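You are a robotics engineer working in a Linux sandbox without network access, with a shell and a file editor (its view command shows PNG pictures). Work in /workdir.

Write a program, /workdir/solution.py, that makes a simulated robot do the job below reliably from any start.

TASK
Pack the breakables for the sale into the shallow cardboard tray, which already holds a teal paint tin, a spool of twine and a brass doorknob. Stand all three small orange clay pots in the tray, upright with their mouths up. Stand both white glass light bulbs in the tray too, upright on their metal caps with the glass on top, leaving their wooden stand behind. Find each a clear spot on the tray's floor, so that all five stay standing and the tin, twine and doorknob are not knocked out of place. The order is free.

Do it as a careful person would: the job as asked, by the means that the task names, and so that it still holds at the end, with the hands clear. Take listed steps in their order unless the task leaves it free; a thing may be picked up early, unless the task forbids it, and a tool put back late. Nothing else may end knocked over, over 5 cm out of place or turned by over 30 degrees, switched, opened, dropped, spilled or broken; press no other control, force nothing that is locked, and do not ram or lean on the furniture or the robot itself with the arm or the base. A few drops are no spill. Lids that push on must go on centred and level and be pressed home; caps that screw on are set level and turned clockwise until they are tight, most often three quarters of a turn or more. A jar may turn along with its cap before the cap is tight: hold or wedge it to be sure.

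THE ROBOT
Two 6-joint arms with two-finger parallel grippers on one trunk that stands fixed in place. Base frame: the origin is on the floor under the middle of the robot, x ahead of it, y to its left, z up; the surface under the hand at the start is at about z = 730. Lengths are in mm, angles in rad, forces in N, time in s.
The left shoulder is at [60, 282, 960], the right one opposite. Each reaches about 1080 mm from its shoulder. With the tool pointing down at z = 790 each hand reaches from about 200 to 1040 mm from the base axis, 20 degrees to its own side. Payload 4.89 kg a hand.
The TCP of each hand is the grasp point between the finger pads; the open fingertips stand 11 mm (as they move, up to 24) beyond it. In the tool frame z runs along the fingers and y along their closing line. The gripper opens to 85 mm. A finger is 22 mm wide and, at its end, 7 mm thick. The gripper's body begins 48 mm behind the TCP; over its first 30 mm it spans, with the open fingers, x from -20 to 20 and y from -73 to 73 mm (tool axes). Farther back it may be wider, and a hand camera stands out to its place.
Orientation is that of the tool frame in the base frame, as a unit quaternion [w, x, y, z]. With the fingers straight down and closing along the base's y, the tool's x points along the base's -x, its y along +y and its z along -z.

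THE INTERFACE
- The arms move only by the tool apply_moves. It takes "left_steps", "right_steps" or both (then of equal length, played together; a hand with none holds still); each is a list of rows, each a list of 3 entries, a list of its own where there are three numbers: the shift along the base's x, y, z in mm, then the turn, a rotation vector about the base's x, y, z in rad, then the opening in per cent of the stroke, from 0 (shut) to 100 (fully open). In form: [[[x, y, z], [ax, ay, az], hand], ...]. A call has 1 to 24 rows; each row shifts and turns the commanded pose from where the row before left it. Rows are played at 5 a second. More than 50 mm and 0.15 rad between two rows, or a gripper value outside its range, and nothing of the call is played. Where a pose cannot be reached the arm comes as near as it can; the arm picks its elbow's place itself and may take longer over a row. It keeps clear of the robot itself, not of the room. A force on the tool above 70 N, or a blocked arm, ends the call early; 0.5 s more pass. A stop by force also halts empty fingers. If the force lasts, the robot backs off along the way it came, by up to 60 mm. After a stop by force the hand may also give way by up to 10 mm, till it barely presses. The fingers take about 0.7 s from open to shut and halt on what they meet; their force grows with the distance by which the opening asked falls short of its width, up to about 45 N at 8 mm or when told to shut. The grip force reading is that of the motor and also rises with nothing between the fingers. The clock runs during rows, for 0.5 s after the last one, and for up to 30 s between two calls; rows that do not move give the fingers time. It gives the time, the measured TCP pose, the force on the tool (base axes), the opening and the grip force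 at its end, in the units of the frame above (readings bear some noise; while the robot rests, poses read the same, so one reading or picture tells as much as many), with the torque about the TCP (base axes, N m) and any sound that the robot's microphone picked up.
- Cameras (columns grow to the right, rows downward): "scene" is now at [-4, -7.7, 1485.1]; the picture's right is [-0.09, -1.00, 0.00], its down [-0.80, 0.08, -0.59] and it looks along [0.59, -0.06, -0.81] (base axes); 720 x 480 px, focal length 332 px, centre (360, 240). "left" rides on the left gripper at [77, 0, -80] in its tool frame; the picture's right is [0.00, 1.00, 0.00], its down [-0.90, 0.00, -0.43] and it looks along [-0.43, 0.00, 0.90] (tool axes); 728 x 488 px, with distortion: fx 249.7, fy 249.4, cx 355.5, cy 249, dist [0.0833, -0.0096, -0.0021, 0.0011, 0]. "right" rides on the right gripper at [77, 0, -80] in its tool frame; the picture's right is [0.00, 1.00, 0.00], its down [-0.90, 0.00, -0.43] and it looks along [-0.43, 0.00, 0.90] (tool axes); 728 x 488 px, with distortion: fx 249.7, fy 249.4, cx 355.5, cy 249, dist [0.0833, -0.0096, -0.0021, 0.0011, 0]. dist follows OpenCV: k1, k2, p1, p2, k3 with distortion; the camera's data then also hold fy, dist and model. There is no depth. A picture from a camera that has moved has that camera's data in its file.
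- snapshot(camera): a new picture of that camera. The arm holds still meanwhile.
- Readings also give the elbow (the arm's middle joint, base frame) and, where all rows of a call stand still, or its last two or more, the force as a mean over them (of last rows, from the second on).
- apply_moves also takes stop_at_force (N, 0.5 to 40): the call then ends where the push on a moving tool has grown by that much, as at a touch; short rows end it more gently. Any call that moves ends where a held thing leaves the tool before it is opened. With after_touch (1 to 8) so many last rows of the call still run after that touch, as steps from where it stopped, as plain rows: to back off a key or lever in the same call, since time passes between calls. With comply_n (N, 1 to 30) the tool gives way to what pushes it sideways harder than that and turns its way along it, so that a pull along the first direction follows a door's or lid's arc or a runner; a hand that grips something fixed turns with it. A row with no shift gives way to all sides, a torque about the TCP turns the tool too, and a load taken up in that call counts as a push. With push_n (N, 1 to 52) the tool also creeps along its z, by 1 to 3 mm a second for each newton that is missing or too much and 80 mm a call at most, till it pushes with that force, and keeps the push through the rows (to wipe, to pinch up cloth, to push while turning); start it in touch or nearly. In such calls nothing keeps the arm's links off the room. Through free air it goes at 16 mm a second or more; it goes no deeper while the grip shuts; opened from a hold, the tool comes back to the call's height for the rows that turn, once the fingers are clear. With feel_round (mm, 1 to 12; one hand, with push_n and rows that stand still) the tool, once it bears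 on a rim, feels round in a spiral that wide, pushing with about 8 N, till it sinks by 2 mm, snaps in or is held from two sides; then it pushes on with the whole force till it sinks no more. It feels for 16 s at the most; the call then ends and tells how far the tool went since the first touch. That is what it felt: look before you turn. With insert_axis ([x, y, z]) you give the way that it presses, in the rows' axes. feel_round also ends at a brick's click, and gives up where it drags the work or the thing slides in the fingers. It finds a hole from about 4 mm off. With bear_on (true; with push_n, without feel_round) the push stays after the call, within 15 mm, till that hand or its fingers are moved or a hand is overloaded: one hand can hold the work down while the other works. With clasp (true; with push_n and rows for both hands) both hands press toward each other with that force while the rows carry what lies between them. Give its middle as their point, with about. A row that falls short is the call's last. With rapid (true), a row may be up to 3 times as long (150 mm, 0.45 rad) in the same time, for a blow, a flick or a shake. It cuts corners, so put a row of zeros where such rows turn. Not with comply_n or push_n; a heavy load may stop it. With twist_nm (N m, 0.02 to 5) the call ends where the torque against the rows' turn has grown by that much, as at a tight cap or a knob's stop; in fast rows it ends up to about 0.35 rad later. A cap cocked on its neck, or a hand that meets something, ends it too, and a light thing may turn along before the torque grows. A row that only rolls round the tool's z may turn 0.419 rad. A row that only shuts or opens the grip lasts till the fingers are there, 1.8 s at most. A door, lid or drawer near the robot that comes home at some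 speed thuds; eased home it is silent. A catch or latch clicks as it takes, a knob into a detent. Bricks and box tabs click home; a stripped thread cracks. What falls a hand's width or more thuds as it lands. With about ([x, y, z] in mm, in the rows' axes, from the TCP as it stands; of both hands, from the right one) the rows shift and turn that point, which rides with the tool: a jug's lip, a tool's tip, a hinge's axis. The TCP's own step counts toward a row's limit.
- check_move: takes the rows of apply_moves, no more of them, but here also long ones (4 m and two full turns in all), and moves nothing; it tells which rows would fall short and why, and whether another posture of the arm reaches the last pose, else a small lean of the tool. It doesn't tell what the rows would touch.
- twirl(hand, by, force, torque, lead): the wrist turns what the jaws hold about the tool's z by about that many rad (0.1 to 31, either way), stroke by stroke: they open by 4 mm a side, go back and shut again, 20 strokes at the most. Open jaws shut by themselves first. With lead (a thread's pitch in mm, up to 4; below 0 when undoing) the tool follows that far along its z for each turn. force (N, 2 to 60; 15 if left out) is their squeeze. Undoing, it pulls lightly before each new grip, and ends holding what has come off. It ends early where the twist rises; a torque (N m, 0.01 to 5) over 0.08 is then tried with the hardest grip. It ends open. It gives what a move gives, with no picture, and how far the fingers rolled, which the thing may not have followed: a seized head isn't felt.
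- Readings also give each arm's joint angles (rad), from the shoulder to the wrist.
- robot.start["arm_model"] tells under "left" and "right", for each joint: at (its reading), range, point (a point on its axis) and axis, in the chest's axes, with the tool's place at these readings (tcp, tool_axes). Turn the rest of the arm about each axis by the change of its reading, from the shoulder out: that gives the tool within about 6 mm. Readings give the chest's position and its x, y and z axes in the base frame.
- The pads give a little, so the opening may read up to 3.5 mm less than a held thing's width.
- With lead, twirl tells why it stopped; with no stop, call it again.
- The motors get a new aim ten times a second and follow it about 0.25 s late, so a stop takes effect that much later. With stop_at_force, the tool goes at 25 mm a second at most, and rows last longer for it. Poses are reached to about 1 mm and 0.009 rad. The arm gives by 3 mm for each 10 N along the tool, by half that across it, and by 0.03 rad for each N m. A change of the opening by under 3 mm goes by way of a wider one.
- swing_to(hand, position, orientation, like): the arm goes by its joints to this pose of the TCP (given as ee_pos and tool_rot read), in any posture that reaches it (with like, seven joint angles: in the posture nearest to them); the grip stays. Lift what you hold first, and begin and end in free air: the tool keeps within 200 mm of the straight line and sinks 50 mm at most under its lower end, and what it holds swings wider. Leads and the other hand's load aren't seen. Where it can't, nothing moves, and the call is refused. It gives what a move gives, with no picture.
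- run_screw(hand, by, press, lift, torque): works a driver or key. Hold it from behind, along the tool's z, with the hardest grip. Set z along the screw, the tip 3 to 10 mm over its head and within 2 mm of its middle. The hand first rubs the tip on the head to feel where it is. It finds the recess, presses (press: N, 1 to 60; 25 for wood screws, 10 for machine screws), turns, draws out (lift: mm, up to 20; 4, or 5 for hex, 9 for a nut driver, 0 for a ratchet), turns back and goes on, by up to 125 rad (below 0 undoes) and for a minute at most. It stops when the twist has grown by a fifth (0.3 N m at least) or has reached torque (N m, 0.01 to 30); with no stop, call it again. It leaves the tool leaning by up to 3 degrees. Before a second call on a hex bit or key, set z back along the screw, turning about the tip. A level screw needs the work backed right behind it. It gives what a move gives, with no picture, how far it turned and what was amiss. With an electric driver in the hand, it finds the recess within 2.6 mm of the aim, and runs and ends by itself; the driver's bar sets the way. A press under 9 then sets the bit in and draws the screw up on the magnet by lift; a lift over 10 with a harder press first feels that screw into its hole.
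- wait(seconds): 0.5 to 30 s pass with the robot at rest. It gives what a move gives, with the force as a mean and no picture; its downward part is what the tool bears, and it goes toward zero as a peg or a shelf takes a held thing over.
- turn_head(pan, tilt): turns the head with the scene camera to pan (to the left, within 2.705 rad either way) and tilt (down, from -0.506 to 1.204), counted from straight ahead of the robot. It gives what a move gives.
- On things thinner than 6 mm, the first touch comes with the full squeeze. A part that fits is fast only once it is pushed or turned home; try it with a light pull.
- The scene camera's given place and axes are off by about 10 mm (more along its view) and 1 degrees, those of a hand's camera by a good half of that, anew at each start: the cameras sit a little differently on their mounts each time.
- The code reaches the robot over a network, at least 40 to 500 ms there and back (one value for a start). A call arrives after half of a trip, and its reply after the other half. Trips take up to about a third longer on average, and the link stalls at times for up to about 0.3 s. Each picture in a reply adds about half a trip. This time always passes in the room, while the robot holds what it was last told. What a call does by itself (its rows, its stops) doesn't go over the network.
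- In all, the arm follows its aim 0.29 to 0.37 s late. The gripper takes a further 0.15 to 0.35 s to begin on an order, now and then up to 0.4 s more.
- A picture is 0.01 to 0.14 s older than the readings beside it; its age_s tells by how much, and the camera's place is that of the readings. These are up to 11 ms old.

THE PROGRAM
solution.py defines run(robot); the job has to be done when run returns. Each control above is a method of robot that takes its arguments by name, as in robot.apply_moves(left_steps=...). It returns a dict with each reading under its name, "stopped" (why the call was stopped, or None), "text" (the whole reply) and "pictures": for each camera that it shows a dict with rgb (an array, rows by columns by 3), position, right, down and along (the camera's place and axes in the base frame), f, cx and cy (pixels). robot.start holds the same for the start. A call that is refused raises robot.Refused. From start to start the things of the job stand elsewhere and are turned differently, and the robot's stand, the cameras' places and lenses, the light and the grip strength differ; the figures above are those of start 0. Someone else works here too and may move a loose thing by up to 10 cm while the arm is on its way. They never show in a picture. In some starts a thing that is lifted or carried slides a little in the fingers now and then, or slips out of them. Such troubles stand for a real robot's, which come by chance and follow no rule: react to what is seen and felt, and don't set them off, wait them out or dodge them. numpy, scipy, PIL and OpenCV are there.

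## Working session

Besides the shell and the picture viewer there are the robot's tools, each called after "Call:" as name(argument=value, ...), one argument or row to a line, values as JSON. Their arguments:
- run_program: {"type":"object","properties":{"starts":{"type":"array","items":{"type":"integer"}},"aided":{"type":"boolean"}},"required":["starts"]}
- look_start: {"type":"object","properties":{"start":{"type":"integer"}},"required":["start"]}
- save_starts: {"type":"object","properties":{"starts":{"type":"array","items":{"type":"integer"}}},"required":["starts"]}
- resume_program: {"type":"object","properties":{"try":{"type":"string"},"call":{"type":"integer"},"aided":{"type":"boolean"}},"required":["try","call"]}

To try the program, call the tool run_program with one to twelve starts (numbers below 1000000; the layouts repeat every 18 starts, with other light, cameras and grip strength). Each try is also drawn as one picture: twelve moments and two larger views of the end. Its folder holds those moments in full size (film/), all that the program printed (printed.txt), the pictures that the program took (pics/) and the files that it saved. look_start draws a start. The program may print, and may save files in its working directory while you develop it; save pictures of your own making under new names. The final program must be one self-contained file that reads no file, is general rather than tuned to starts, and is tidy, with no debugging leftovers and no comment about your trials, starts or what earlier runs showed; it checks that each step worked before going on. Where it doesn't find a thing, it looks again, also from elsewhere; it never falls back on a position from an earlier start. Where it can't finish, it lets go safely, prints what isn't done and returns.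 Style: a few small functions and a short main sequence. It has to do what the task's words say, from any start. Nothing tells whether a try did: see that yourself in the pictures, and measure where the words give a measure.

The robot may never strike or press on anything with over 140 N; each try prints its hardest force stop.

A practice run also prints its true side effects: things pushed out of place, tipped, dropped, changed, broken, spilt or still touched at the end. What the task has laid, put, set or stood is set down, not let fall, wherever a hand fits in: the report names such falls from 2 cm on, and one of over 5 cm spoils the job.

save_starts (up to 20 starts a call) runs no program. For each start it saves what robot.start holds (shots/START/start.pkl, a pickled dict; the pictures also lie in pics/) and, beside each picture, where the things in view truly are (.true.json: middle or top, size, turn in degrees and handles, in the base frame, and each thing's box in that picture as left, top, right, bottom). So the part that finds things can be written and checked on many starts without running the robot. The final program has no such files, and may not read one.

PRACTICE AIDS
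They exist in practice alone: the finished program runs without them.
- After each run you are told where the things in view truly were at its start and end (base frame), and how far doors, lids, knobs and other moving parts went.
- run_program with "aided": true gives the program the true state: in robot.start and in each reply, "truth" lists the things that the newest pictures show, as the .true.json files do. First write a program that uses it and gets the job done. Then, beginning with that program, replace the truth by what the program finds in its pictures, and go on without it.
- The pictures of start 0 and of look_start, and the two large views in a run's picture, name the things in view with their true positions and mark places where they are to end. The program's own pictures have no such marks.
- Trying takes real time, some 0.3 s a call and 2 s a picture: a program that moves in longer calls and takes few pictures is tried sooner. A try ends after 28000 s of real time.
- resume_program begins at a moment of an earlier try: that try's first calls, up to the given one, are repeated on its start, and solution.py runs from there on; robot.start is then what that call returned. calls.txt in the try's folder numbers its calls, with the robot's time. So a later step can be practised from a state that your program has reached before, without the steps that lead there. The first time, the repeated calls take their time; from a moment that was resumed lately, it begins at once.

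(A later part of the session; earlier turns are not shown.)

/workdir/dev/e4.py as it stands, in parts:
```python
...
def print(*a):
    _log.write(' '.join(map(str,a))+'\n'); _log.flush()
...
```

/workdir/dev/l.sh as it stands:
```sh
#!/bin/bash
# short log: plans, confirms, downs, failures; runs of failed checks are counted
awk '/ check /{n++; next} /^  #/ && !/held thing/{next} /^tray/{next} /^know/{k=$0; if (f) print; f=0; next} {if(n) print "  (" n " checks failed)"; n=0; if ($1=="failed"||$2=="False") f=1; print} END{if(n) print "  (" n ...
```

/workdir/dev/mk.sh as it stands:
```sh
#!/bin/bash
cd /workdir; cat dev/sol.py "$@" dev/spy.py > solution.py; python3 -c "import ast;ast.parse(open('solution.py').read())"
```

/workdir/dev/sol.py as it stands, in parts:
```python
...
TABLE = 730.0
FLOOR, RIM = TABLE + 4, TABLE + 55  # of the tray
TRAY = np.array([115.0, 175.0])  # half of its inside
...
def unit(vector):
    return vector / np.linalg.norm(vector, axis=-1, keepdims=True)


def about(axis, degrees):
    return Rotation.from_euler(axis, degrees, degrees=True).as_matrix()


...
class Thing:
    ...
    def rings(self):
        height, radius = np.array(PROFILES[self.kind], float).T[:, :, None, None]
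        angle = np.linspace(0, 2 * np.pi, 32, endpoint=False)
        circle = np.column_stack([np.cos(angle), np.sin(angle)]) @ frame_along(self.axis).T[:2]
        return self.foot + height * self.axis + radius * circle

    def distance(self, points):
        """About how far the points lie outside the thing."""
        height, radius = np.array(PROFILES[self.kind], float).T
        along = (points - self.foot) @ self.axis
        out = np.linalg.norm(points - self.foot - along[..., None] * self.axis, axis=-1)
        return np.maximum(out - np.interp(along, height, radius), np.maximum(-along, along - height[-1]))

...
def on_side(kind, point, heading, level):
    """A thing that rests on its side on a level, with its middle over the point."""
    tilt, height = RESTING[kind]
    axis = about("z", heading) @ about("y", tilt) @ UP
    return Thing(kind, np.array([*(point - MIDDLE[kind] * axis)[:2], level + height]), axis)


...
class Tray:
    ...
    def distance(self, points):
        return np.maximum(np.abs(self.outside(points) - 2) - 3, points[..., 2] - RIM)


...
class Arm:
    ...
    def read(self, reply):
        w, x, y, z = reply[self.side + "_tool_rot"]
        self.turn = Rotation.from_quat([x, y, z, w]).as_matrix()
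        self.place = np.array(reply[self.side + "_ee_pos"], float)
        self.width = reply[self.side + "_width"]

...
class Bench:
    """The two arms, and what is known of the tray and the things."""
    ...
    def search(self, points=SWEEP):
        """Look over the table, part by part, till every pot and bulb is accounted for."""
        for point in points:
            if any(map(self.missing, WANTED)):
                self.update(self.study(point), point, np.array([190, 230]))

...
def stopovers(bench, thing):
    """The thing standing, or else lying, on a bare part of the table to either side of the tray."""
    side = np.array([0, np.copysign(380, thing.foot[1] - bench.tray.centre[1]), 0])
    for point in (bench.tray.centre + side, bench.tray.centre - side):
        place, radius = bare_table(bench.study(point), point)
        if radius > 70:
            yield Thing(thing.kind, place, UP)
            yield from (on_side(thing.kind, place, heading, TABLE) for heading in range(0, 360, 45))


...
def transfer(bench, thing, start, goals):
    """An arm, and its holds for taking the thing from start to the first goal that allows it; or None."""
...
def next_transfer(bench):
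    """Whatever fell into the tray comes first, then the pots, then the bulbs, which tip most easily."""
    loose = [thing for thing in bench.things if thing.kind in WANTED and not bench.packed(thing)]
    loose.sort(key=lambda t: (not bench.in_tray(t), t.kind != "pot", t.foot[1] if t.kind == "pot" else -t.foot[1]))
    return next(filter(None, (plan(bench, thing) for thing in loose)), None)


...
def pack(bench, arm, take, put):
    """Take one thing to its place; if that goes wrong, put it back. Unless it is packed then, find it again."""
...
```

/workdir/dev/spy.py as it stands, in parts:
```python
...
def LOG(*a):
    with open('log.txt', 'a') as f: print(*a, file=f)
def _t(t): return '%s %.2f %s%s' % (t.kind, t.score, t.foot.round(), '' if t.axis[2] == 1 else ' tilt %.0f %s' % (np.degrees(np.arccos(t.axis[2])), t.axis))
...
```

```bash
cd /workdir && dev/l.sh runs/045_start7017 300 | head -60; grep -n "^plan" runs/045_start7017/log.txt | head -3; awk '/^plan/{n++} n>=1&&n<=2' runs/045_start7017/log.txt | cut -c1-260 | head -70
```

```text
tumbled at [ 436 -264 775] pot 0.94 [ 429 -306 756] tilt 82 [0.11 0.98 0.14]
tumbled at [ 434 -262 762] pot 0.61 [ 427 -309 756] tilt 82 [0.11 0.98 0.14]
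bare (array([ 521.01, -475.98, 730 ]), np.float64(146.4923206178399))
plan right pot (0, 0, 38) gc 16.4 [ 431 -272 761] zyx [84 -0 7] c-4.9 -> [ 514 -476 761] zyx [0 0 0] c-7.8 pot 0.00 [ 476 -476 756] tilt 82 [0.99 0 0.14]
confirm 0.94 [1 3.5 0 ]
down True [ 1.22 -0.62 1.11] 69.0
tumbled at [ 515 -481 775] pot 0.94 [ 477 -479 756] tilt 82 [ 0.99 -0.02 0.14]
plan right pot (0, 0, 58) gc 0.0 [ 534 -480 764] zyx [-13 51 -14] c-8.3 -> [ 516 -110 792] zyx [ 20 -30 0] c-7.3 pot 0.00 [ 516 -110 734]
confirm 0.95 [0.5 0.5 0 ]
down True [ 0.79 -2.46 0.3 ] 76.4
plan left pot (0, 0, 58) gc 0.0 [428 244 788] zyx [-20 30 -0] c-10.0 -> [488 71 792] zyx [-60 30 0] c-5.7 pot 0.00 [488 71 734]
confirm 0.96 [1 0 0]
down True [-0.77 0.2 4.7 ] 73.2
plan left pot (0, 0, 58) gc 0.0 [452 482 788] zyx [10 30 -0] c-9.7 -> [464 -22 792] zyx [-140 30 0] c-2.1 pot 0.00 [464 -22 734]
confirm 0.96 [1 0.5 0 ]
down True [ 0.17 -1.06 -0.2 ] 75.2
plan left bulb (0, 0, 73) gc 0 [950 70 811] zyx [-40 -32 0] c-8.6 -> [588 56 807] zyx [-30 -32 -0] c-9.8 bulb 0.00 [588 56 734]
confirm 0.68 [-2 2 0]
down True [-1.33 0.2 1.8 ] 59.1
plan right bulb (0, 0, 73) gc 0 [952 -9 811] zyx [ 20 -32 -0] c-9.8 -> [584 -36 807] zyx [ 30 -32 0] c-9.7 bulb 0.00 [584 -36 734]
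confirm 0.78 [0 0 0]
down True [-0.59 -0.29 -0.5 ] 59.3
know [527 -50] | tin 0.73 [ 594 -175 734]; knob 0.48 [ 520 -195 734]; twine 0.53 [ 453 -187 734]; pot 0.86 [ 519 -111 734]; pot 0.76 [465 -20 734]; pot 0.74 [492 74 734]; bulb 1.00 [585 -37 734]; bulb 1.00 [590 55 734]
45:plan right pot (0, 0, 38) gc 16.4 [ 431. -272.  761.] zyx [84. -0.  7.] c-4.9 -> [ 514. -476.  761.] zyx [0. 0. 0.] c-7.8 pot 0.00 [ 476. -476.  756.] tilt 82 [0.99 0.   0.14]
80:plan right pot (0, 0, 58) gc 0.0 [ 534. -480.  764.] zyx [-13.  51. -14.] c-8.3 -> [ 516. -110.  792.] zyx [ 20. -30.   0.] c-7.3 pot 0.00 [ 516. -110.  734.]
109:plan left pot (0, 0, 58) gc 0.0 [428. 244. 788.] zyx [-20.  30.  -0.] c-10.0 -> [488.  71. 792.] zyx [-60.  30.   0.] c-5.7 pot 0.00 [488.  71. 734.]
plan right pot (0, 0, 38) gc 16.4 [ 431. -272.  761.] zyx [84. -0.  7.] c-4.9 -> [ 514. -476.  761.] zyx [0. 0. 0.] c-7.8 pot 0.00 [ 476. -476.  756.] tilt 82 [0.99 0.   0.14]
  #47 t145.9 right [438.0, -270.7, 938.0] w 85.2 F [-0.1, 0.9, -0.5] g 0.0   | [(' pot', [431.0, -273.0, 761.0], 82), (' pot', [429.0, 245.0, 765.0], 0), (' pot', [452.0, 482.0, 765.0], 0), ('bulb', [950.0, 70.0, 788.0], 0), ('bulb', [950.0, -10.0, 788.0], 0)]
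  #48 t151.4 right [439.0, -275.8, 820.2] w 85.2 F [0.0, 0.2, -0.9] g 0.0   | [(' pot', [431.0, -273.0, 761.0], 82), (' pot', [429.0, 245.0, 765.0], 0), (' pot', [452.0, 482.0, 765.0], 0), ('bulb', [950.0, 70.0, 788.0], 0), ('bulb', [950.0, -10.0, 788.0], 0)]
  #49 t152.7 right [439.1, -275.8, 820.4] w 85.2 F [0.1, 0.9, 0.0] g 0.1   | [(' pot', [431.0, -273.0, 761.0], 82), (' pot', [429.0, 245.0, 765.0], 0), (' pot', [452.0, 482.0, 765.0], 0), ('bulb', [950.0, 70.0, 788.0], 0), ('bulb', [950.0, -10.0, 788.0], 0)]
  #50 t153.8 right [439.1, -275.8, 820.3] w 85.2 F [0.1, -0.1, -0.3] g 0.1   | [(' pot', [431.0, -273.0, 761.0], 82), (' pot', [429.0, 245.0, 765.0], 0), (' pot', [452.0, 482.0, 765.0], 0), ('bulb', [950.0, 70.0, 788.0], 0), ('bulb', [950.0, -10.0, 788.0], 0)]
  #51 snap right
confirm 0.94 [1.  3.5 0. ]
  #52 t155.4 right [438.8, -268.1, 820.3] w 85.2 F [-1.0, -0.2, 0.5] g 0.0   | [(' pot', [431.0, -273.0, 761.0], 82), (' pot', [429.0, 245.0, 765.0], 0), (' pot', [452.0, 482.0, 765.0], 0), ('bulb', [950.0, 70.0, 788.0], 0), ('bulb', [950.0, -10.0, 788.0], 0)]
  #53 t159.0 right [432.1, -268.9, 761.6] w 85.2 F [0.1, 0.5, 0.8] g 0.0   | [(' pot', [431.0, -273.0, 761.0], 82), (' pot', [429.0, 245.0, 765.0], 0), (' pot', [452.0, 482.0, 765.0], 0), ('bulb', [950.0, 70.0, 788.0], 0), ('bulb', [950.0, -10.0, 788.0], 0)]
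  #54 t160.8 right [432.0, -268.9, 761.8] w 69.1 F [-0.8, 0.1, 0.9] g 27.1   | [(' pot', [432.0, -273.0, 762.0], 81), (' pot', [429.0, 245.0, 765.0], 0), (' pot', [452.0, 482.0, 765.0], 0), ('bulb', [950.0, 70.0, 788.0], 0), ('bulb', [950.0, -10.0, 788.0], 0)]
  #55 t162.9 right [433.0, -268.7, 791.3] w 69.1 F [-0.9, 0.2, -1.7] g 27.1   | [(' pot', [433.0, -273.0, 791.0], 81), (' pot', [429.0, 245.0, 765.0], 0), (' pot', [452.0, 482.0, 765.0], 0), ('bulb', [950.0, 70.0, 788.0], 0), ('bulb', [950.0, -10.0, 788.0], 0)
  #56 t164.4 right [432.8, -267.8, 863.9] w 69.1 F [-0.1, -0.8, -1.4] g 27.2   | [(' pot', [432.0, -272.0, 863.0], 81), (' pot', [429.0, 245.0, 765.0], 0), (' pot', [452.0, 482.0, 765.0], 0), ('bulb', [950.0, 70.0, 788.0], 0), ('bulb', [950.0, -10.0, 788.0], 0
  #57 t167.8 right [512.8, -475.2, 861.7] w 69.1 F [-0.3, -0.6, -1.8] g 26.6   | [(' pot', [509.0, -475.0, 861.0], 81), (' pot', [429.0, 245.0, 765.0], 0), (' pot', [452.0, 482.0, 765.0], 0), ('bulb', [950.0, 70.0, 788.0], 0), ('bulb', [950.0, -10.0, 788.0], 0
  #58 t172.8 right [515.9, -475.1, 772.0] w 69.0 F [0.3, -0.3, -1.6] g 26.5   | [(' pot', [512.0, -475.0, 771.0], 81), (' pot', [429.0, 245.0, 765.0], 0), (' pot', [452.0, 482.0, 765.0], 0), ('bulb', [950.0, 70.0, 788.0], 0), ('bulb', [950.0, -10.0, 788.0], 0)
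  #59 t175.0 right [515.3, -476.6, 762.4] w 69.0 F [0.4, -0.5, 0.2] g 26.5 STOP stopped in row 8 (right hand): the force on the tool changed by as much as was asked; the   | [(' pot', [511.0, -477.0, 762.0], 80), (' pot', [429.0, 245.0, 765.0], 0), (' pot', [4
down True [ 1.22 -0.62  1.11] 69.0
  #60 t176.6 right [515.3, -476.6, 762.4] w 85.1 F [-0.6, 0.2, -0.7] g 0.1   | [(' pot', [512.0, -480.0, 761.0], 82), (' pot', [429.0, 245.0, 765.0], 0), (' pot', [452.0, 482.0, 765.0], 0), ('bulb', [950.0, 70.0, 788.0], 0), ('bulb', [950.0, -10.0, 788.0], 0)]
  #61 t178.6 right [516.2, -475.9, 816.1] w 85.1 F [0.4, 0.1, -0.2] g 0.0   | [(' pot', [512.0, -480.0, 761.0], 82), (' pot', [429.0, 245.0, 765.0], 0), (' pot', [452.0, 482.0, 765.0], 0), ('bulb', [950.0, 70.0, 788.0], 0), ('bulb', [950.0, -10.0, 788.0], 0)]
  #62 t180.3 right [512.6, -476.3, 936.5] w 85.1 F [-0.7, 0.1, 0.5] g 0.1   | [(' pot', [512.0, -480.0, 761.0], 82), (' pot', [429.0, 245.0, 765.0], 0), (' pot', [452.0, 482.0, 765.0], 0), ('bulb', [950.0, 70.0, 788.0], 0), ('bulb', [950.0, -10.0, 788.0], 0)]
  #63 t182.3 right [580.8, -556.6, 1046.0] w 85.1 F [1.0, 0.0, 0.1] g 0.1   | [(' pot', [512.0, -480.0, 761.0], 82), (' pot', [429.0, 245.0, 765.0], 0), (' pot', [452.0, 482.0, 765.0], 0), ('bulb', [950.0, 70.0, 788.0], 0), ('bulb', [950.0, -10.0, 788.0], 0)]
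  #64 t183.5 right [580.8, -556.6, 1045.8] w 85.1 F [-0.1, -0.5, 0.3] g 0.0   | [(' pot', [512.0, -480.0, 761.0], 82), (' pot', [429.0, 245.0, 765.0], 0), (' pot', [452.0, 482.0, 765.0], 0), ('bulb', [950.0, 70.0, 788.0], 0), ('bulb', [950.0, -10.0, 788.0], 0)
  #65 snap right
  #66 t185.8 right [578.6, -397.9, 1045.3] w 85.1 F [0.7, 0.4, 0.0] g 0.0   | [(' pot', [512.0, -480.0, 761.0], 82), (' pot', [429.0, 245.0, 765.0], 0), (' pot', [452.0, 482.0, 765.0], 0), ('bulb', [950.0, 70.0, 788.0], 0), ('bulb', [950.0, -10.0, 788.0], 0)]
  #67 t187.0 right [578.6, -398.1, 1045.2] w 85.1 F [0.2, -0.8, 0.0] g 0.0   | [(' pot', [512.0, -480.0, 761.0], 82), (' pot', [429.0, 245.0, 765.0], 0), (' pot', [452.0, 482.0, 765.0], 0), ('bulb', [950.0, 70.0, 788.0], 0), ('bulb', [950.0, -10.0, 788.0], 0)]
  #68 snap right
tumbled at [ 515. -481.  775.] pot 0.94 [ 477. -479.  756.] tilt 82 [ 0.99 -0.02  0.14]
know [ 515. -477.] | tin 0.84 [ 594. -175.  734.]; knob 0.82 [ 517. -191.  734.]; twine 0.52 [ 453. -187.  734.]; pot 0.93 [452. 482. 730.]; pot 0.93 [428. 244. 730.]; bulb 0.94 [950.  70. 738.]; bulb 0.84 [952.  -9. 738.]; pot 0.94 [ 477. -479.  756.] tilt 82
  #69 t191.3 right [586.4, -128.5, 1039.8] w 85.1 F [0.4, -0.3, 0.9] g 0.0   | [(' pot', [512.0, -480.0, 761.0], 82), (' pot', [429.0, 245.0, 765.0], 0), (' pot', [452.0, 482.0, 765.0], 0), ('bulb', [950.0, 70.0, 788.0], 0), ('bulb', [950.0, -10.0, 788.0], 0)]
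  #70 t192.5 right [586.4, -128.7, 1039.7] w 85.1 F [-0.1, 0.2, -0.4] g 0.1   | [(' pot', [512.0, -480.0, 761.0], 82), (' pot', [429.0, 245.0, 765.0], 0), (' pot', [452.0, 482.0, 765.0], 0), ('bulb', [950.0, 70.0, 788.0], 0), ('bulb', [950.0, -10.0, 788.0], 0)
  #71 snap right
  #72 t194.7 right [591.6, 29.1, 1041.8] w 85.1 F [0.4, -0.1, -0.8] g 0.1   | [(' pot', [512.0, -480.0, 761.0], 82), (' pot', [429.0, 245.0, 765.0], 0), (' pot', [452.0, 482.0, 765.0], 0), ('bulb', [950.0, 70.0, 788.0], 0), ('bulb', [950.0, -10.0, 788.0], 0)]
  #73 t195.9 right [591.6, 29.0, 1041.8] w 85.1 F [-0.7, 0.5, -0.5] g 0.1   | [(' pot', [512.0, -480.0, 761.0], 82), (' pot', [429.0, 245.0, 765.0], 0), (' pot', [452.0, 482.0, 765.0], 0), ('bulb', [950.0, 70.0, 788.0], 0), ('bulb', [950.0, -10.0, 788.0], 0)]
  #74 snap right
know [527. -50.] | tin 0.80 [ 594. -175.  734.]; knob 0.79 [ 517. -192.  734.]; twine 0.51 [ 453. -187.  734.]; pot 0.93 [452. 482. 730.]; pot 0.93 [428. 244. 730.]; bulb 0.94 [950.  70. 738.]; bulb 0.84 [952.  -9. 738.]; pot 0.94 [ 477. -479.  756.] tilt 82 [
tray [527.01 -49.98 785.  ] 0.0 0.73
plan right pot (0, 0, 58) gc 0.0 [ 534. -480.  764.] zyx [-13.  51. -14.] c-8.3 -> [ 516. -110.  792.] zyx [ 20. -30.   0.] c-7.3 pot 0.00 [ 516. -110.  734.]
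  #78 t202.7 right [580.1, -476.1, 939.2] w 85.1 F [-1.0, -1.3, 0.7] g 0.0   | [(' pot', [512.0, -480.0, 761.0], 82), (' pot', [429.0, 245.0, 765.0], 0), (' pot', [452.0, 482.0, 765.0], 0), ('bulb', [950.0, 70.0, 788.0], 0), ('bulb', [950.0, -10.0, 788.0], 0)]
  #79 t208.3 right [580.5, -476.1, 825.6] w 85.1 F [-0.1, -0.5, -0.9] g 0.0   | [(' pot', [512.0, -480.0, 761.0], 82), (' pot', [429.0, 245.0, 765.0], 0), (' pot', [452.0, 482.0, 765.0], 0), ('bulb', [950.0, 70.0, 788.0], 0), ('bulb', [950.0, -10.0, 788.0], 0)
  #80 t210.3 right [579.4, -475.4, 805.0] w 85.1 F [-0.3, 0.7, 0.3] g 0.0   | [(' pot', [512.0, -480.0, 761.0], 82), (' pot', [429.0, 245.0, 765.0], 0), (' pot', [452.0, 482.0, 765.0], 0), ('bulb', [950.0, 70.0, 788.0], 0), ('bulb', [950.0, -10.0, 788.0], 0)]
  #81 t211.5 right [579.4, -475.4, 805.1] w 85.1 F [0.1, 0.2, 0.7] g 0.0   | [(' pot', [512.0, -480.0, 761.0], 82), (' pot', [429.0, 245.0, 765.0], 0), (' pot', [452.0, 482.0, 765.0], 0), ('bulb', [950.0, 70.0, 788.0], 0), ('bulb', [950.0, -10.0, 788.0], 0)]
  #82 snap right
confirm 0.95 [0.5 0.5 0. ]
  #83 t213.1 right [582.2, -475.3, 800.6] w 85.1 F [0.0, 0.0, 0.1] g 0.1   | [(' pot', [512.0, -480.0, 761.0], 82), (' pot', [429.0, 245.0, 765.0], 0), (' pot', [452.0, 482.0, 765.0], 0), ('bulb', [950.0, 70.0, 788.0], 0), ('bulb', [950.0, -10.0, 788.0], 0)]
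  #84 t216.9 right [533.4, -479.5, 766.0] w 85.1 F [-0.2, -0.3, -0.6] g 0.0   | [(' pot', [512.0, -480.0, 761.0], 82), (' pot', [429.0, 245.0, 765.0], 0), (' pot', [452.0, 482.0, 765.0], 0), ('bulb', [950.0, 70.0, 788.0], 0), ('bulb', [950.0, -10.0, 788.0], 0)
  #85 t218.9 right [533.6, -479.6, 766.2] w 76.4 F [0.5, -0.5, -0.3] g 27.0   | [(' pot', [512.0, -479.0, 761.0], 82), (' pot', [429.0, 245.0, 765.0], 0), (' pot', [452.0, 482.0, 765.0], 0), ('bulb', [950.0, 70.0, 788.0], 0), ('bulb', [950.0, -10.0, 788.0], 0)
  #86 t220.9 right [534.4, -479.7, 796.3] w 76.4 F [-0.1, 0.1, -1.9] g 25.9   | [(' pot', [513.0, -479.0, 791.0], 81), (' pot', [429.0, 245.0, 765.0], 0), (' pot', [452.0, 482.0, 765.0], 0), ('bulb', [950.0, 70.0, 788.0], 0), ('bulb', [950.0, -10.0, 788.0], 0)
  #87 t222.7 right [537.3, -476.9, 919.6] w 76.4 F [0.2, -0.3, -1.5] g 26.5   | [(' pot', [516.0, -477.0, 914.0], 81), (' pot', [429.0, 245.0, 765.0], 0), (' pot', [452.0, 482.0, 765.0], 0), ('bulb', [950.0, 70.0, 788.0], 0), ('bulb', [950.0, -10.0, 788.0], 0)
  #88 t226.1 right [511.4, -110.0, 918.4] w 76.4 F [0.3, -0.2, -1.4] g 26.4   | [(' pot', [514.0, -109.0, 896.0], 2), (' pot', [429.0, 245.0, 765.0], 0), (' pot', [452.0, 482.0, 765.0], 0), ('bulb', [950.0, 70.0, 788.0], 0), ('bulb', [950.0, -10.0, 788.0], 0)]
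  #89 t231.7 right [516.8, -111.8, 805.5] w 76.4 F [-0.9, 1.1, -1.7] g 27.0   | [(' pot', [519.0, -111.0, 783.0], 2), (' pot', [429.0, 245.0, 765.0], 0), (' pot', [452.0, 482.0, 765.0], 0), ('bulb', [950.0, 70.0, 788.0], 0), ('bulb', [950.0, -10.0, 788.0], 0)]
  #90 t232.8 right [516.7, -111.9, 805.4] w 76.4 F [0.3, -1.0, -1.6] g 26.3   | [(' pot', [519.0, -111.0, 783.0], 2), (' pot', [429.0, 245.0, 765.0], 0), (' pot', [452.0, 482.0, 765.0], 0), ('bulb', [950.0, 70.0, 788.0], 0), ('bulb', [950.0, -10.0, 788.0], 0)]
  #91 t235.3 right [516.3, -112.0, 792.3] w 76.4 F [0.3, 0.6, 0.0] g 26.7 STOP stopped in row 9 (right hand): the force on the tool changed by as much as was asked; the   | [(' pot', [519.0, -111.0, 770.0], 2), (' pot', [429.0, 245.0, 765.0], 0), (' pot', [452
down True [ 0.79 -2.46  0.3 ] 76.4
  #92 t236.9 right [515.4, -111.7, 792.5] w 85.1 F [0.2, 1.1, -0.3] g 0.1   | [(' pot', [518.0, -112.0, 769.0], 0), (' pot', [429.0, 245.0, 765.0], 0), (' pot', [452.0, 482.0, 765.0], 0), ('bulb', [950.0, 70.0, 788.0], 0), ('bulb', [950.0, -10.0, 788.0], 0)]
  #93 t238.9 right [490.2, -119.9, 839.4] w 85.1 F [0.6, 0.2, 0.9] g 0.0   | [(' pot', [518.0, -112.0, 769.0], 0), (' pot', [429.0, 245.0, 765.0], 0), (' pot', [452.0, 482.0, 765.0], 0), ('bulb', [950.0, 70.0, 788.0], 0), ('bulb', [950.0, -10.0, 788.0], 0)]
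  #94 t240.7 right [491.2, -119.1, 942.4] w 85.1 F [0.0, -0.8, 0.4] g 0.1   | [(' pot', [518.0, -112.0, 769.0], 0), (' pot', [429.0, 245.0, 765.0], 0), (' pot', [452.0, 482.0, 765.0], 0), ('bulb', [950.0, 70.0, 788.0], 0), ('bulb', [950.0, -10.0, 788.0], 0)]
  #95 t243.1 right [588.3, -131.6, 1042.3] w 85.1 F [-0.2, -0.5, 0.1] g 0.1   | [(' pot', [518.0, -112.0, 769.0], 0), (' pot', [429.0, 245.0, 765.0], 0), (' pot', [452.0, 482.0, 765.0], 0), ('bulb', [950.0, 70.0, 788.0], 0), ('bulb', [950.0, -10.0, 788.0], 0)]
  #96 t244.2 right [588.2, -131.6, 1042.3] w 85.1 F [0.6, -0.7, -0.2] g 0.1   | [(' pot', [518.0, -112.0, 769.0], 0), (' pot', [429.0, 245.0, 765.0], 0), (' pot', [452.0, 482.0, 765.0], 0), ('bulb', [950.0, 70.0, 788.0], 0), ('bulb', [950.0, -10.0, 788.0], 0)]
  #97 snap right
  #98 t246.5 right [587.7, 30.8, 1040.6] w 85.1 F [0.3, 0.4, -0.3] g 0.1   | [(' pot', [518.0, -112.0, 769.0], 0), (' pot', [429.0, 245.0, 765.0], 0), (' pot', [452.0, 482.0, 765.0], 0), ('bulb', [950.0, 70.0, 788.0], 0), ('bulb', [950.0, -10.0, 788.0], 0)]
  #99 t247.7 right [587.7, 30.7, 1040.6] w 85.1 F [0.5, 0.9, -0.1] g 0.0   | [(' pot', [518.0, -112.0, 769.0], 0), (' pot', [429.0, 245.0, 765.0], 0), (' pot', [452.0, 482.0, 765.0], 0), ('bulb', [950.0, 70.0, 788.0], 0), ('bulb', [950.0, -10.0, 788.0], 0)]
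  #100 snap right
know [527. -50.] | tin 0.73 [ 595. -176.  734.]; knob 0.44 [ 515. -191.  734.]; twine 0.50 [ 453. -187.  734.]; pot 0.93 [452. 482. 730.]; pot 0.93 [428. 244. 730.]; bulb 0.94 [950.  70. 738.]; bulb 0.84 [952.  -9. 738.]; pot 0.90 [ 519. -112.  734.]
tray [527.01 -49.98 785.  ] 0.0 0.74
  #101 t253.5 right [480.3, -480.6, 1017.9] w 85.1 F [0.3, 0.5, -1.3] g 0.0   | [(' pot', [518.0, -112.0, 769.0], 0), (' pot', [429.0, 245.0, 765.0], 0), (' pot', [452.0, 482.0, 765.0], 0), ('bulb', [950.0, 70.0, 788.0], 0), ('bulb', [950.0, -10.0, 788.0], 0)]
```

View /workdir/runs/045_start7017/film.png

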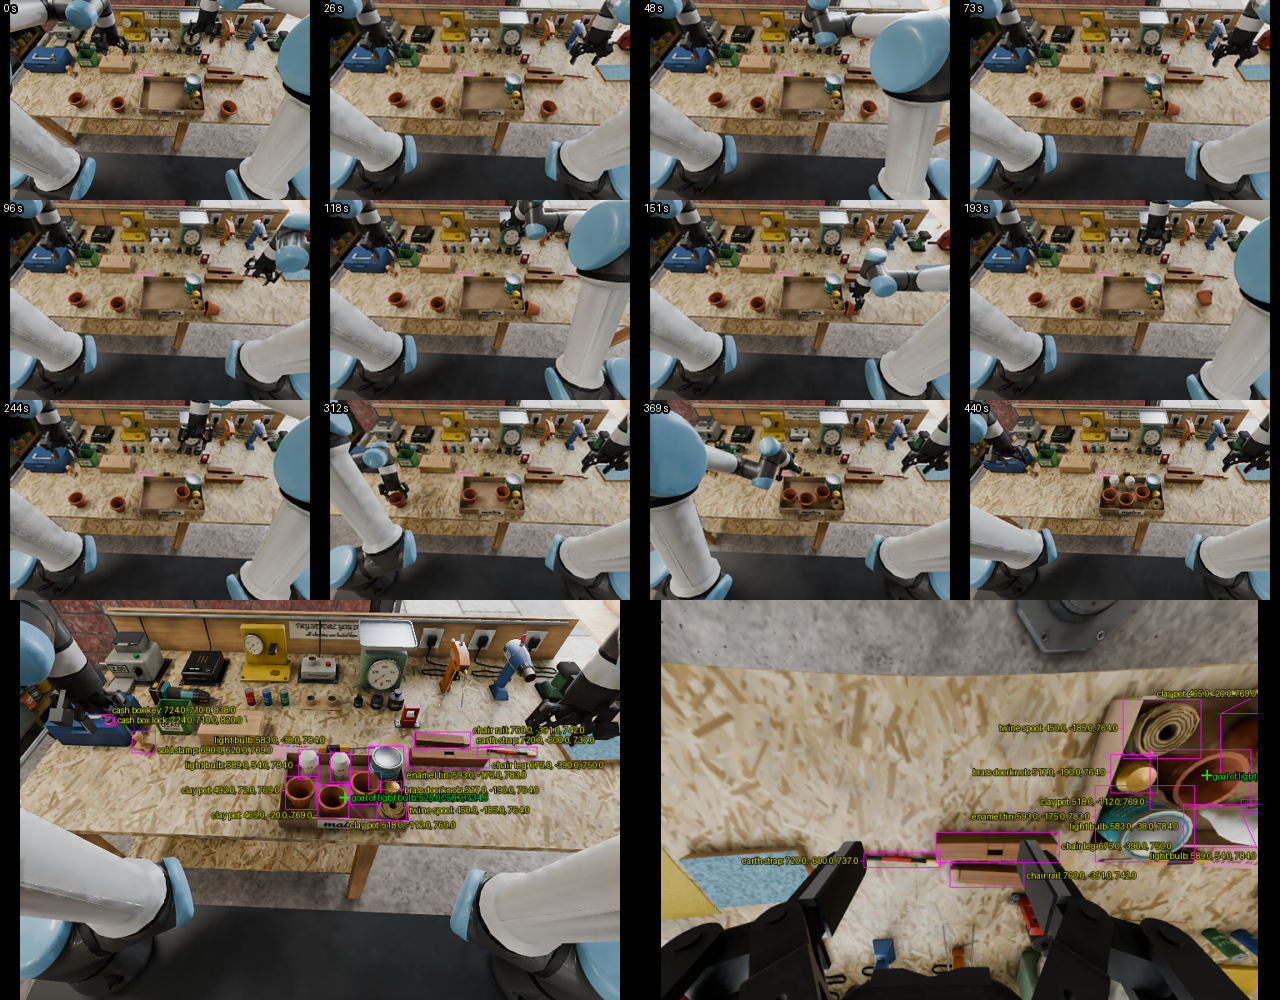

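```bash
cd /workdir && python - <<'E'
s=open('dev/sol.py').read()
a='''            yield from (on_side(thing.kind, place, heading, TABLE) for heading in range(0, 360, 45))
'''
b='''            for heading in (180, 135, -135, 90, -90, 45, -45, 0):
                yield on_side(thing.kind, place, heading, TABLE)
'''
assert a in s
open('dev/sol.py','w').write(s.replace(a,b))
open('dev/x_stage.py','w').write('''

_survey_done = {}
_inspect0 = Bench.inspect
def _stage(bench):
    rng = np.random.default_rng(int(np.asarray(bench.robot.start["pictures"]["scene"]["rgb"]).sum()))
    case = CASES[rng.integers(len(CASES))]
    packed, kind, where, how = case
    LOG("STAGE", case); print("STAGE", case)
    def do(step):
        pack(bench, *step); _inspect0(bench); bench.search()
    bench.search()
    while sum(map(bench.packed, bench.things)) < packed:
        do(next_transfer(bench))
    loose = lambda: min((t for t in bench.things if t.kind == kind and not bench.packed(t)), key=lambda t: (t.upright, t.foot[1]))
    if kind == "pot":
        for _ in range(3):
            t = loose()
            if not t.upright: break
            do(transfer(bench, t, t, (g for g in stopovers(bench, t) if not g.upright)))
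    t = loose()
    def goals():
        for _ in range(20000):
            level = FLOOR if where == "in" else TABLE
            if where == "in": local = rng.uniform(-TRAY, TRAY)
            elif where == "wall": local = np.array([rng.uniform(-80, 60), np.sign(t.foot[1]) * rng.uniform(200, 240)])
            else: local = np.array([rng.uniform(-60, 40), np.sign(t.foot[1] or 1) * rng.uniform(280, 380)])
            p = bench.tray.centre + about("z", bench.tray.yaw) @ [*local, 0]
            g = on_side(kind, p, rng.uniform(0, 360), level) if how == "side" else Thing(kind, np.array([*p[:2], level + 71]), unit(np.array([1e-4, 0, -1.0])))
            pts = g.rings().reshape(-1, 3)
            gap = min(o.distance(pts).min() for o in [bench.tray, *bench.things] if o is not t)
            mouth = min(o.distance(g.rings()[-1]).min() for o in [bench.tray, *bench.things] if o is not t)
            if gap > 1 and (where == "free" or mouth < 8) and all(o.distance(g.middle) > 20 for o in bench.things if o is not t): yield g
    step = transfer(bench, t, t, itertools.islice(goals(), 40))
    LOG("STAGE goal", step and _t(step[2].thing))
    placed = list(bench.placed)
    pack(bench, *step); bench.placed = placed
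    LOG("STAGE over"); bench.failed = []
def _inspect(bench):
    _inspect0(bench)
    if not _survey_done:
        _survey_done[1] = 1; _stage(bench); _inspect0(bench)
Bench.inspect = _inspect
''')
open('dev/x_cases.py','w').write('''
CASES = [(0,"pot","free","down"),(2,"pot","in","side"),(1,"pot","in","side"),(1,"pot","in","down"),(2,"pot","wall","side"),(0,"pot","wall","down")]
''')
E
dev/mk.sh dev/x_cases.py dev/x_stage.py
```

```text
(no output)
```

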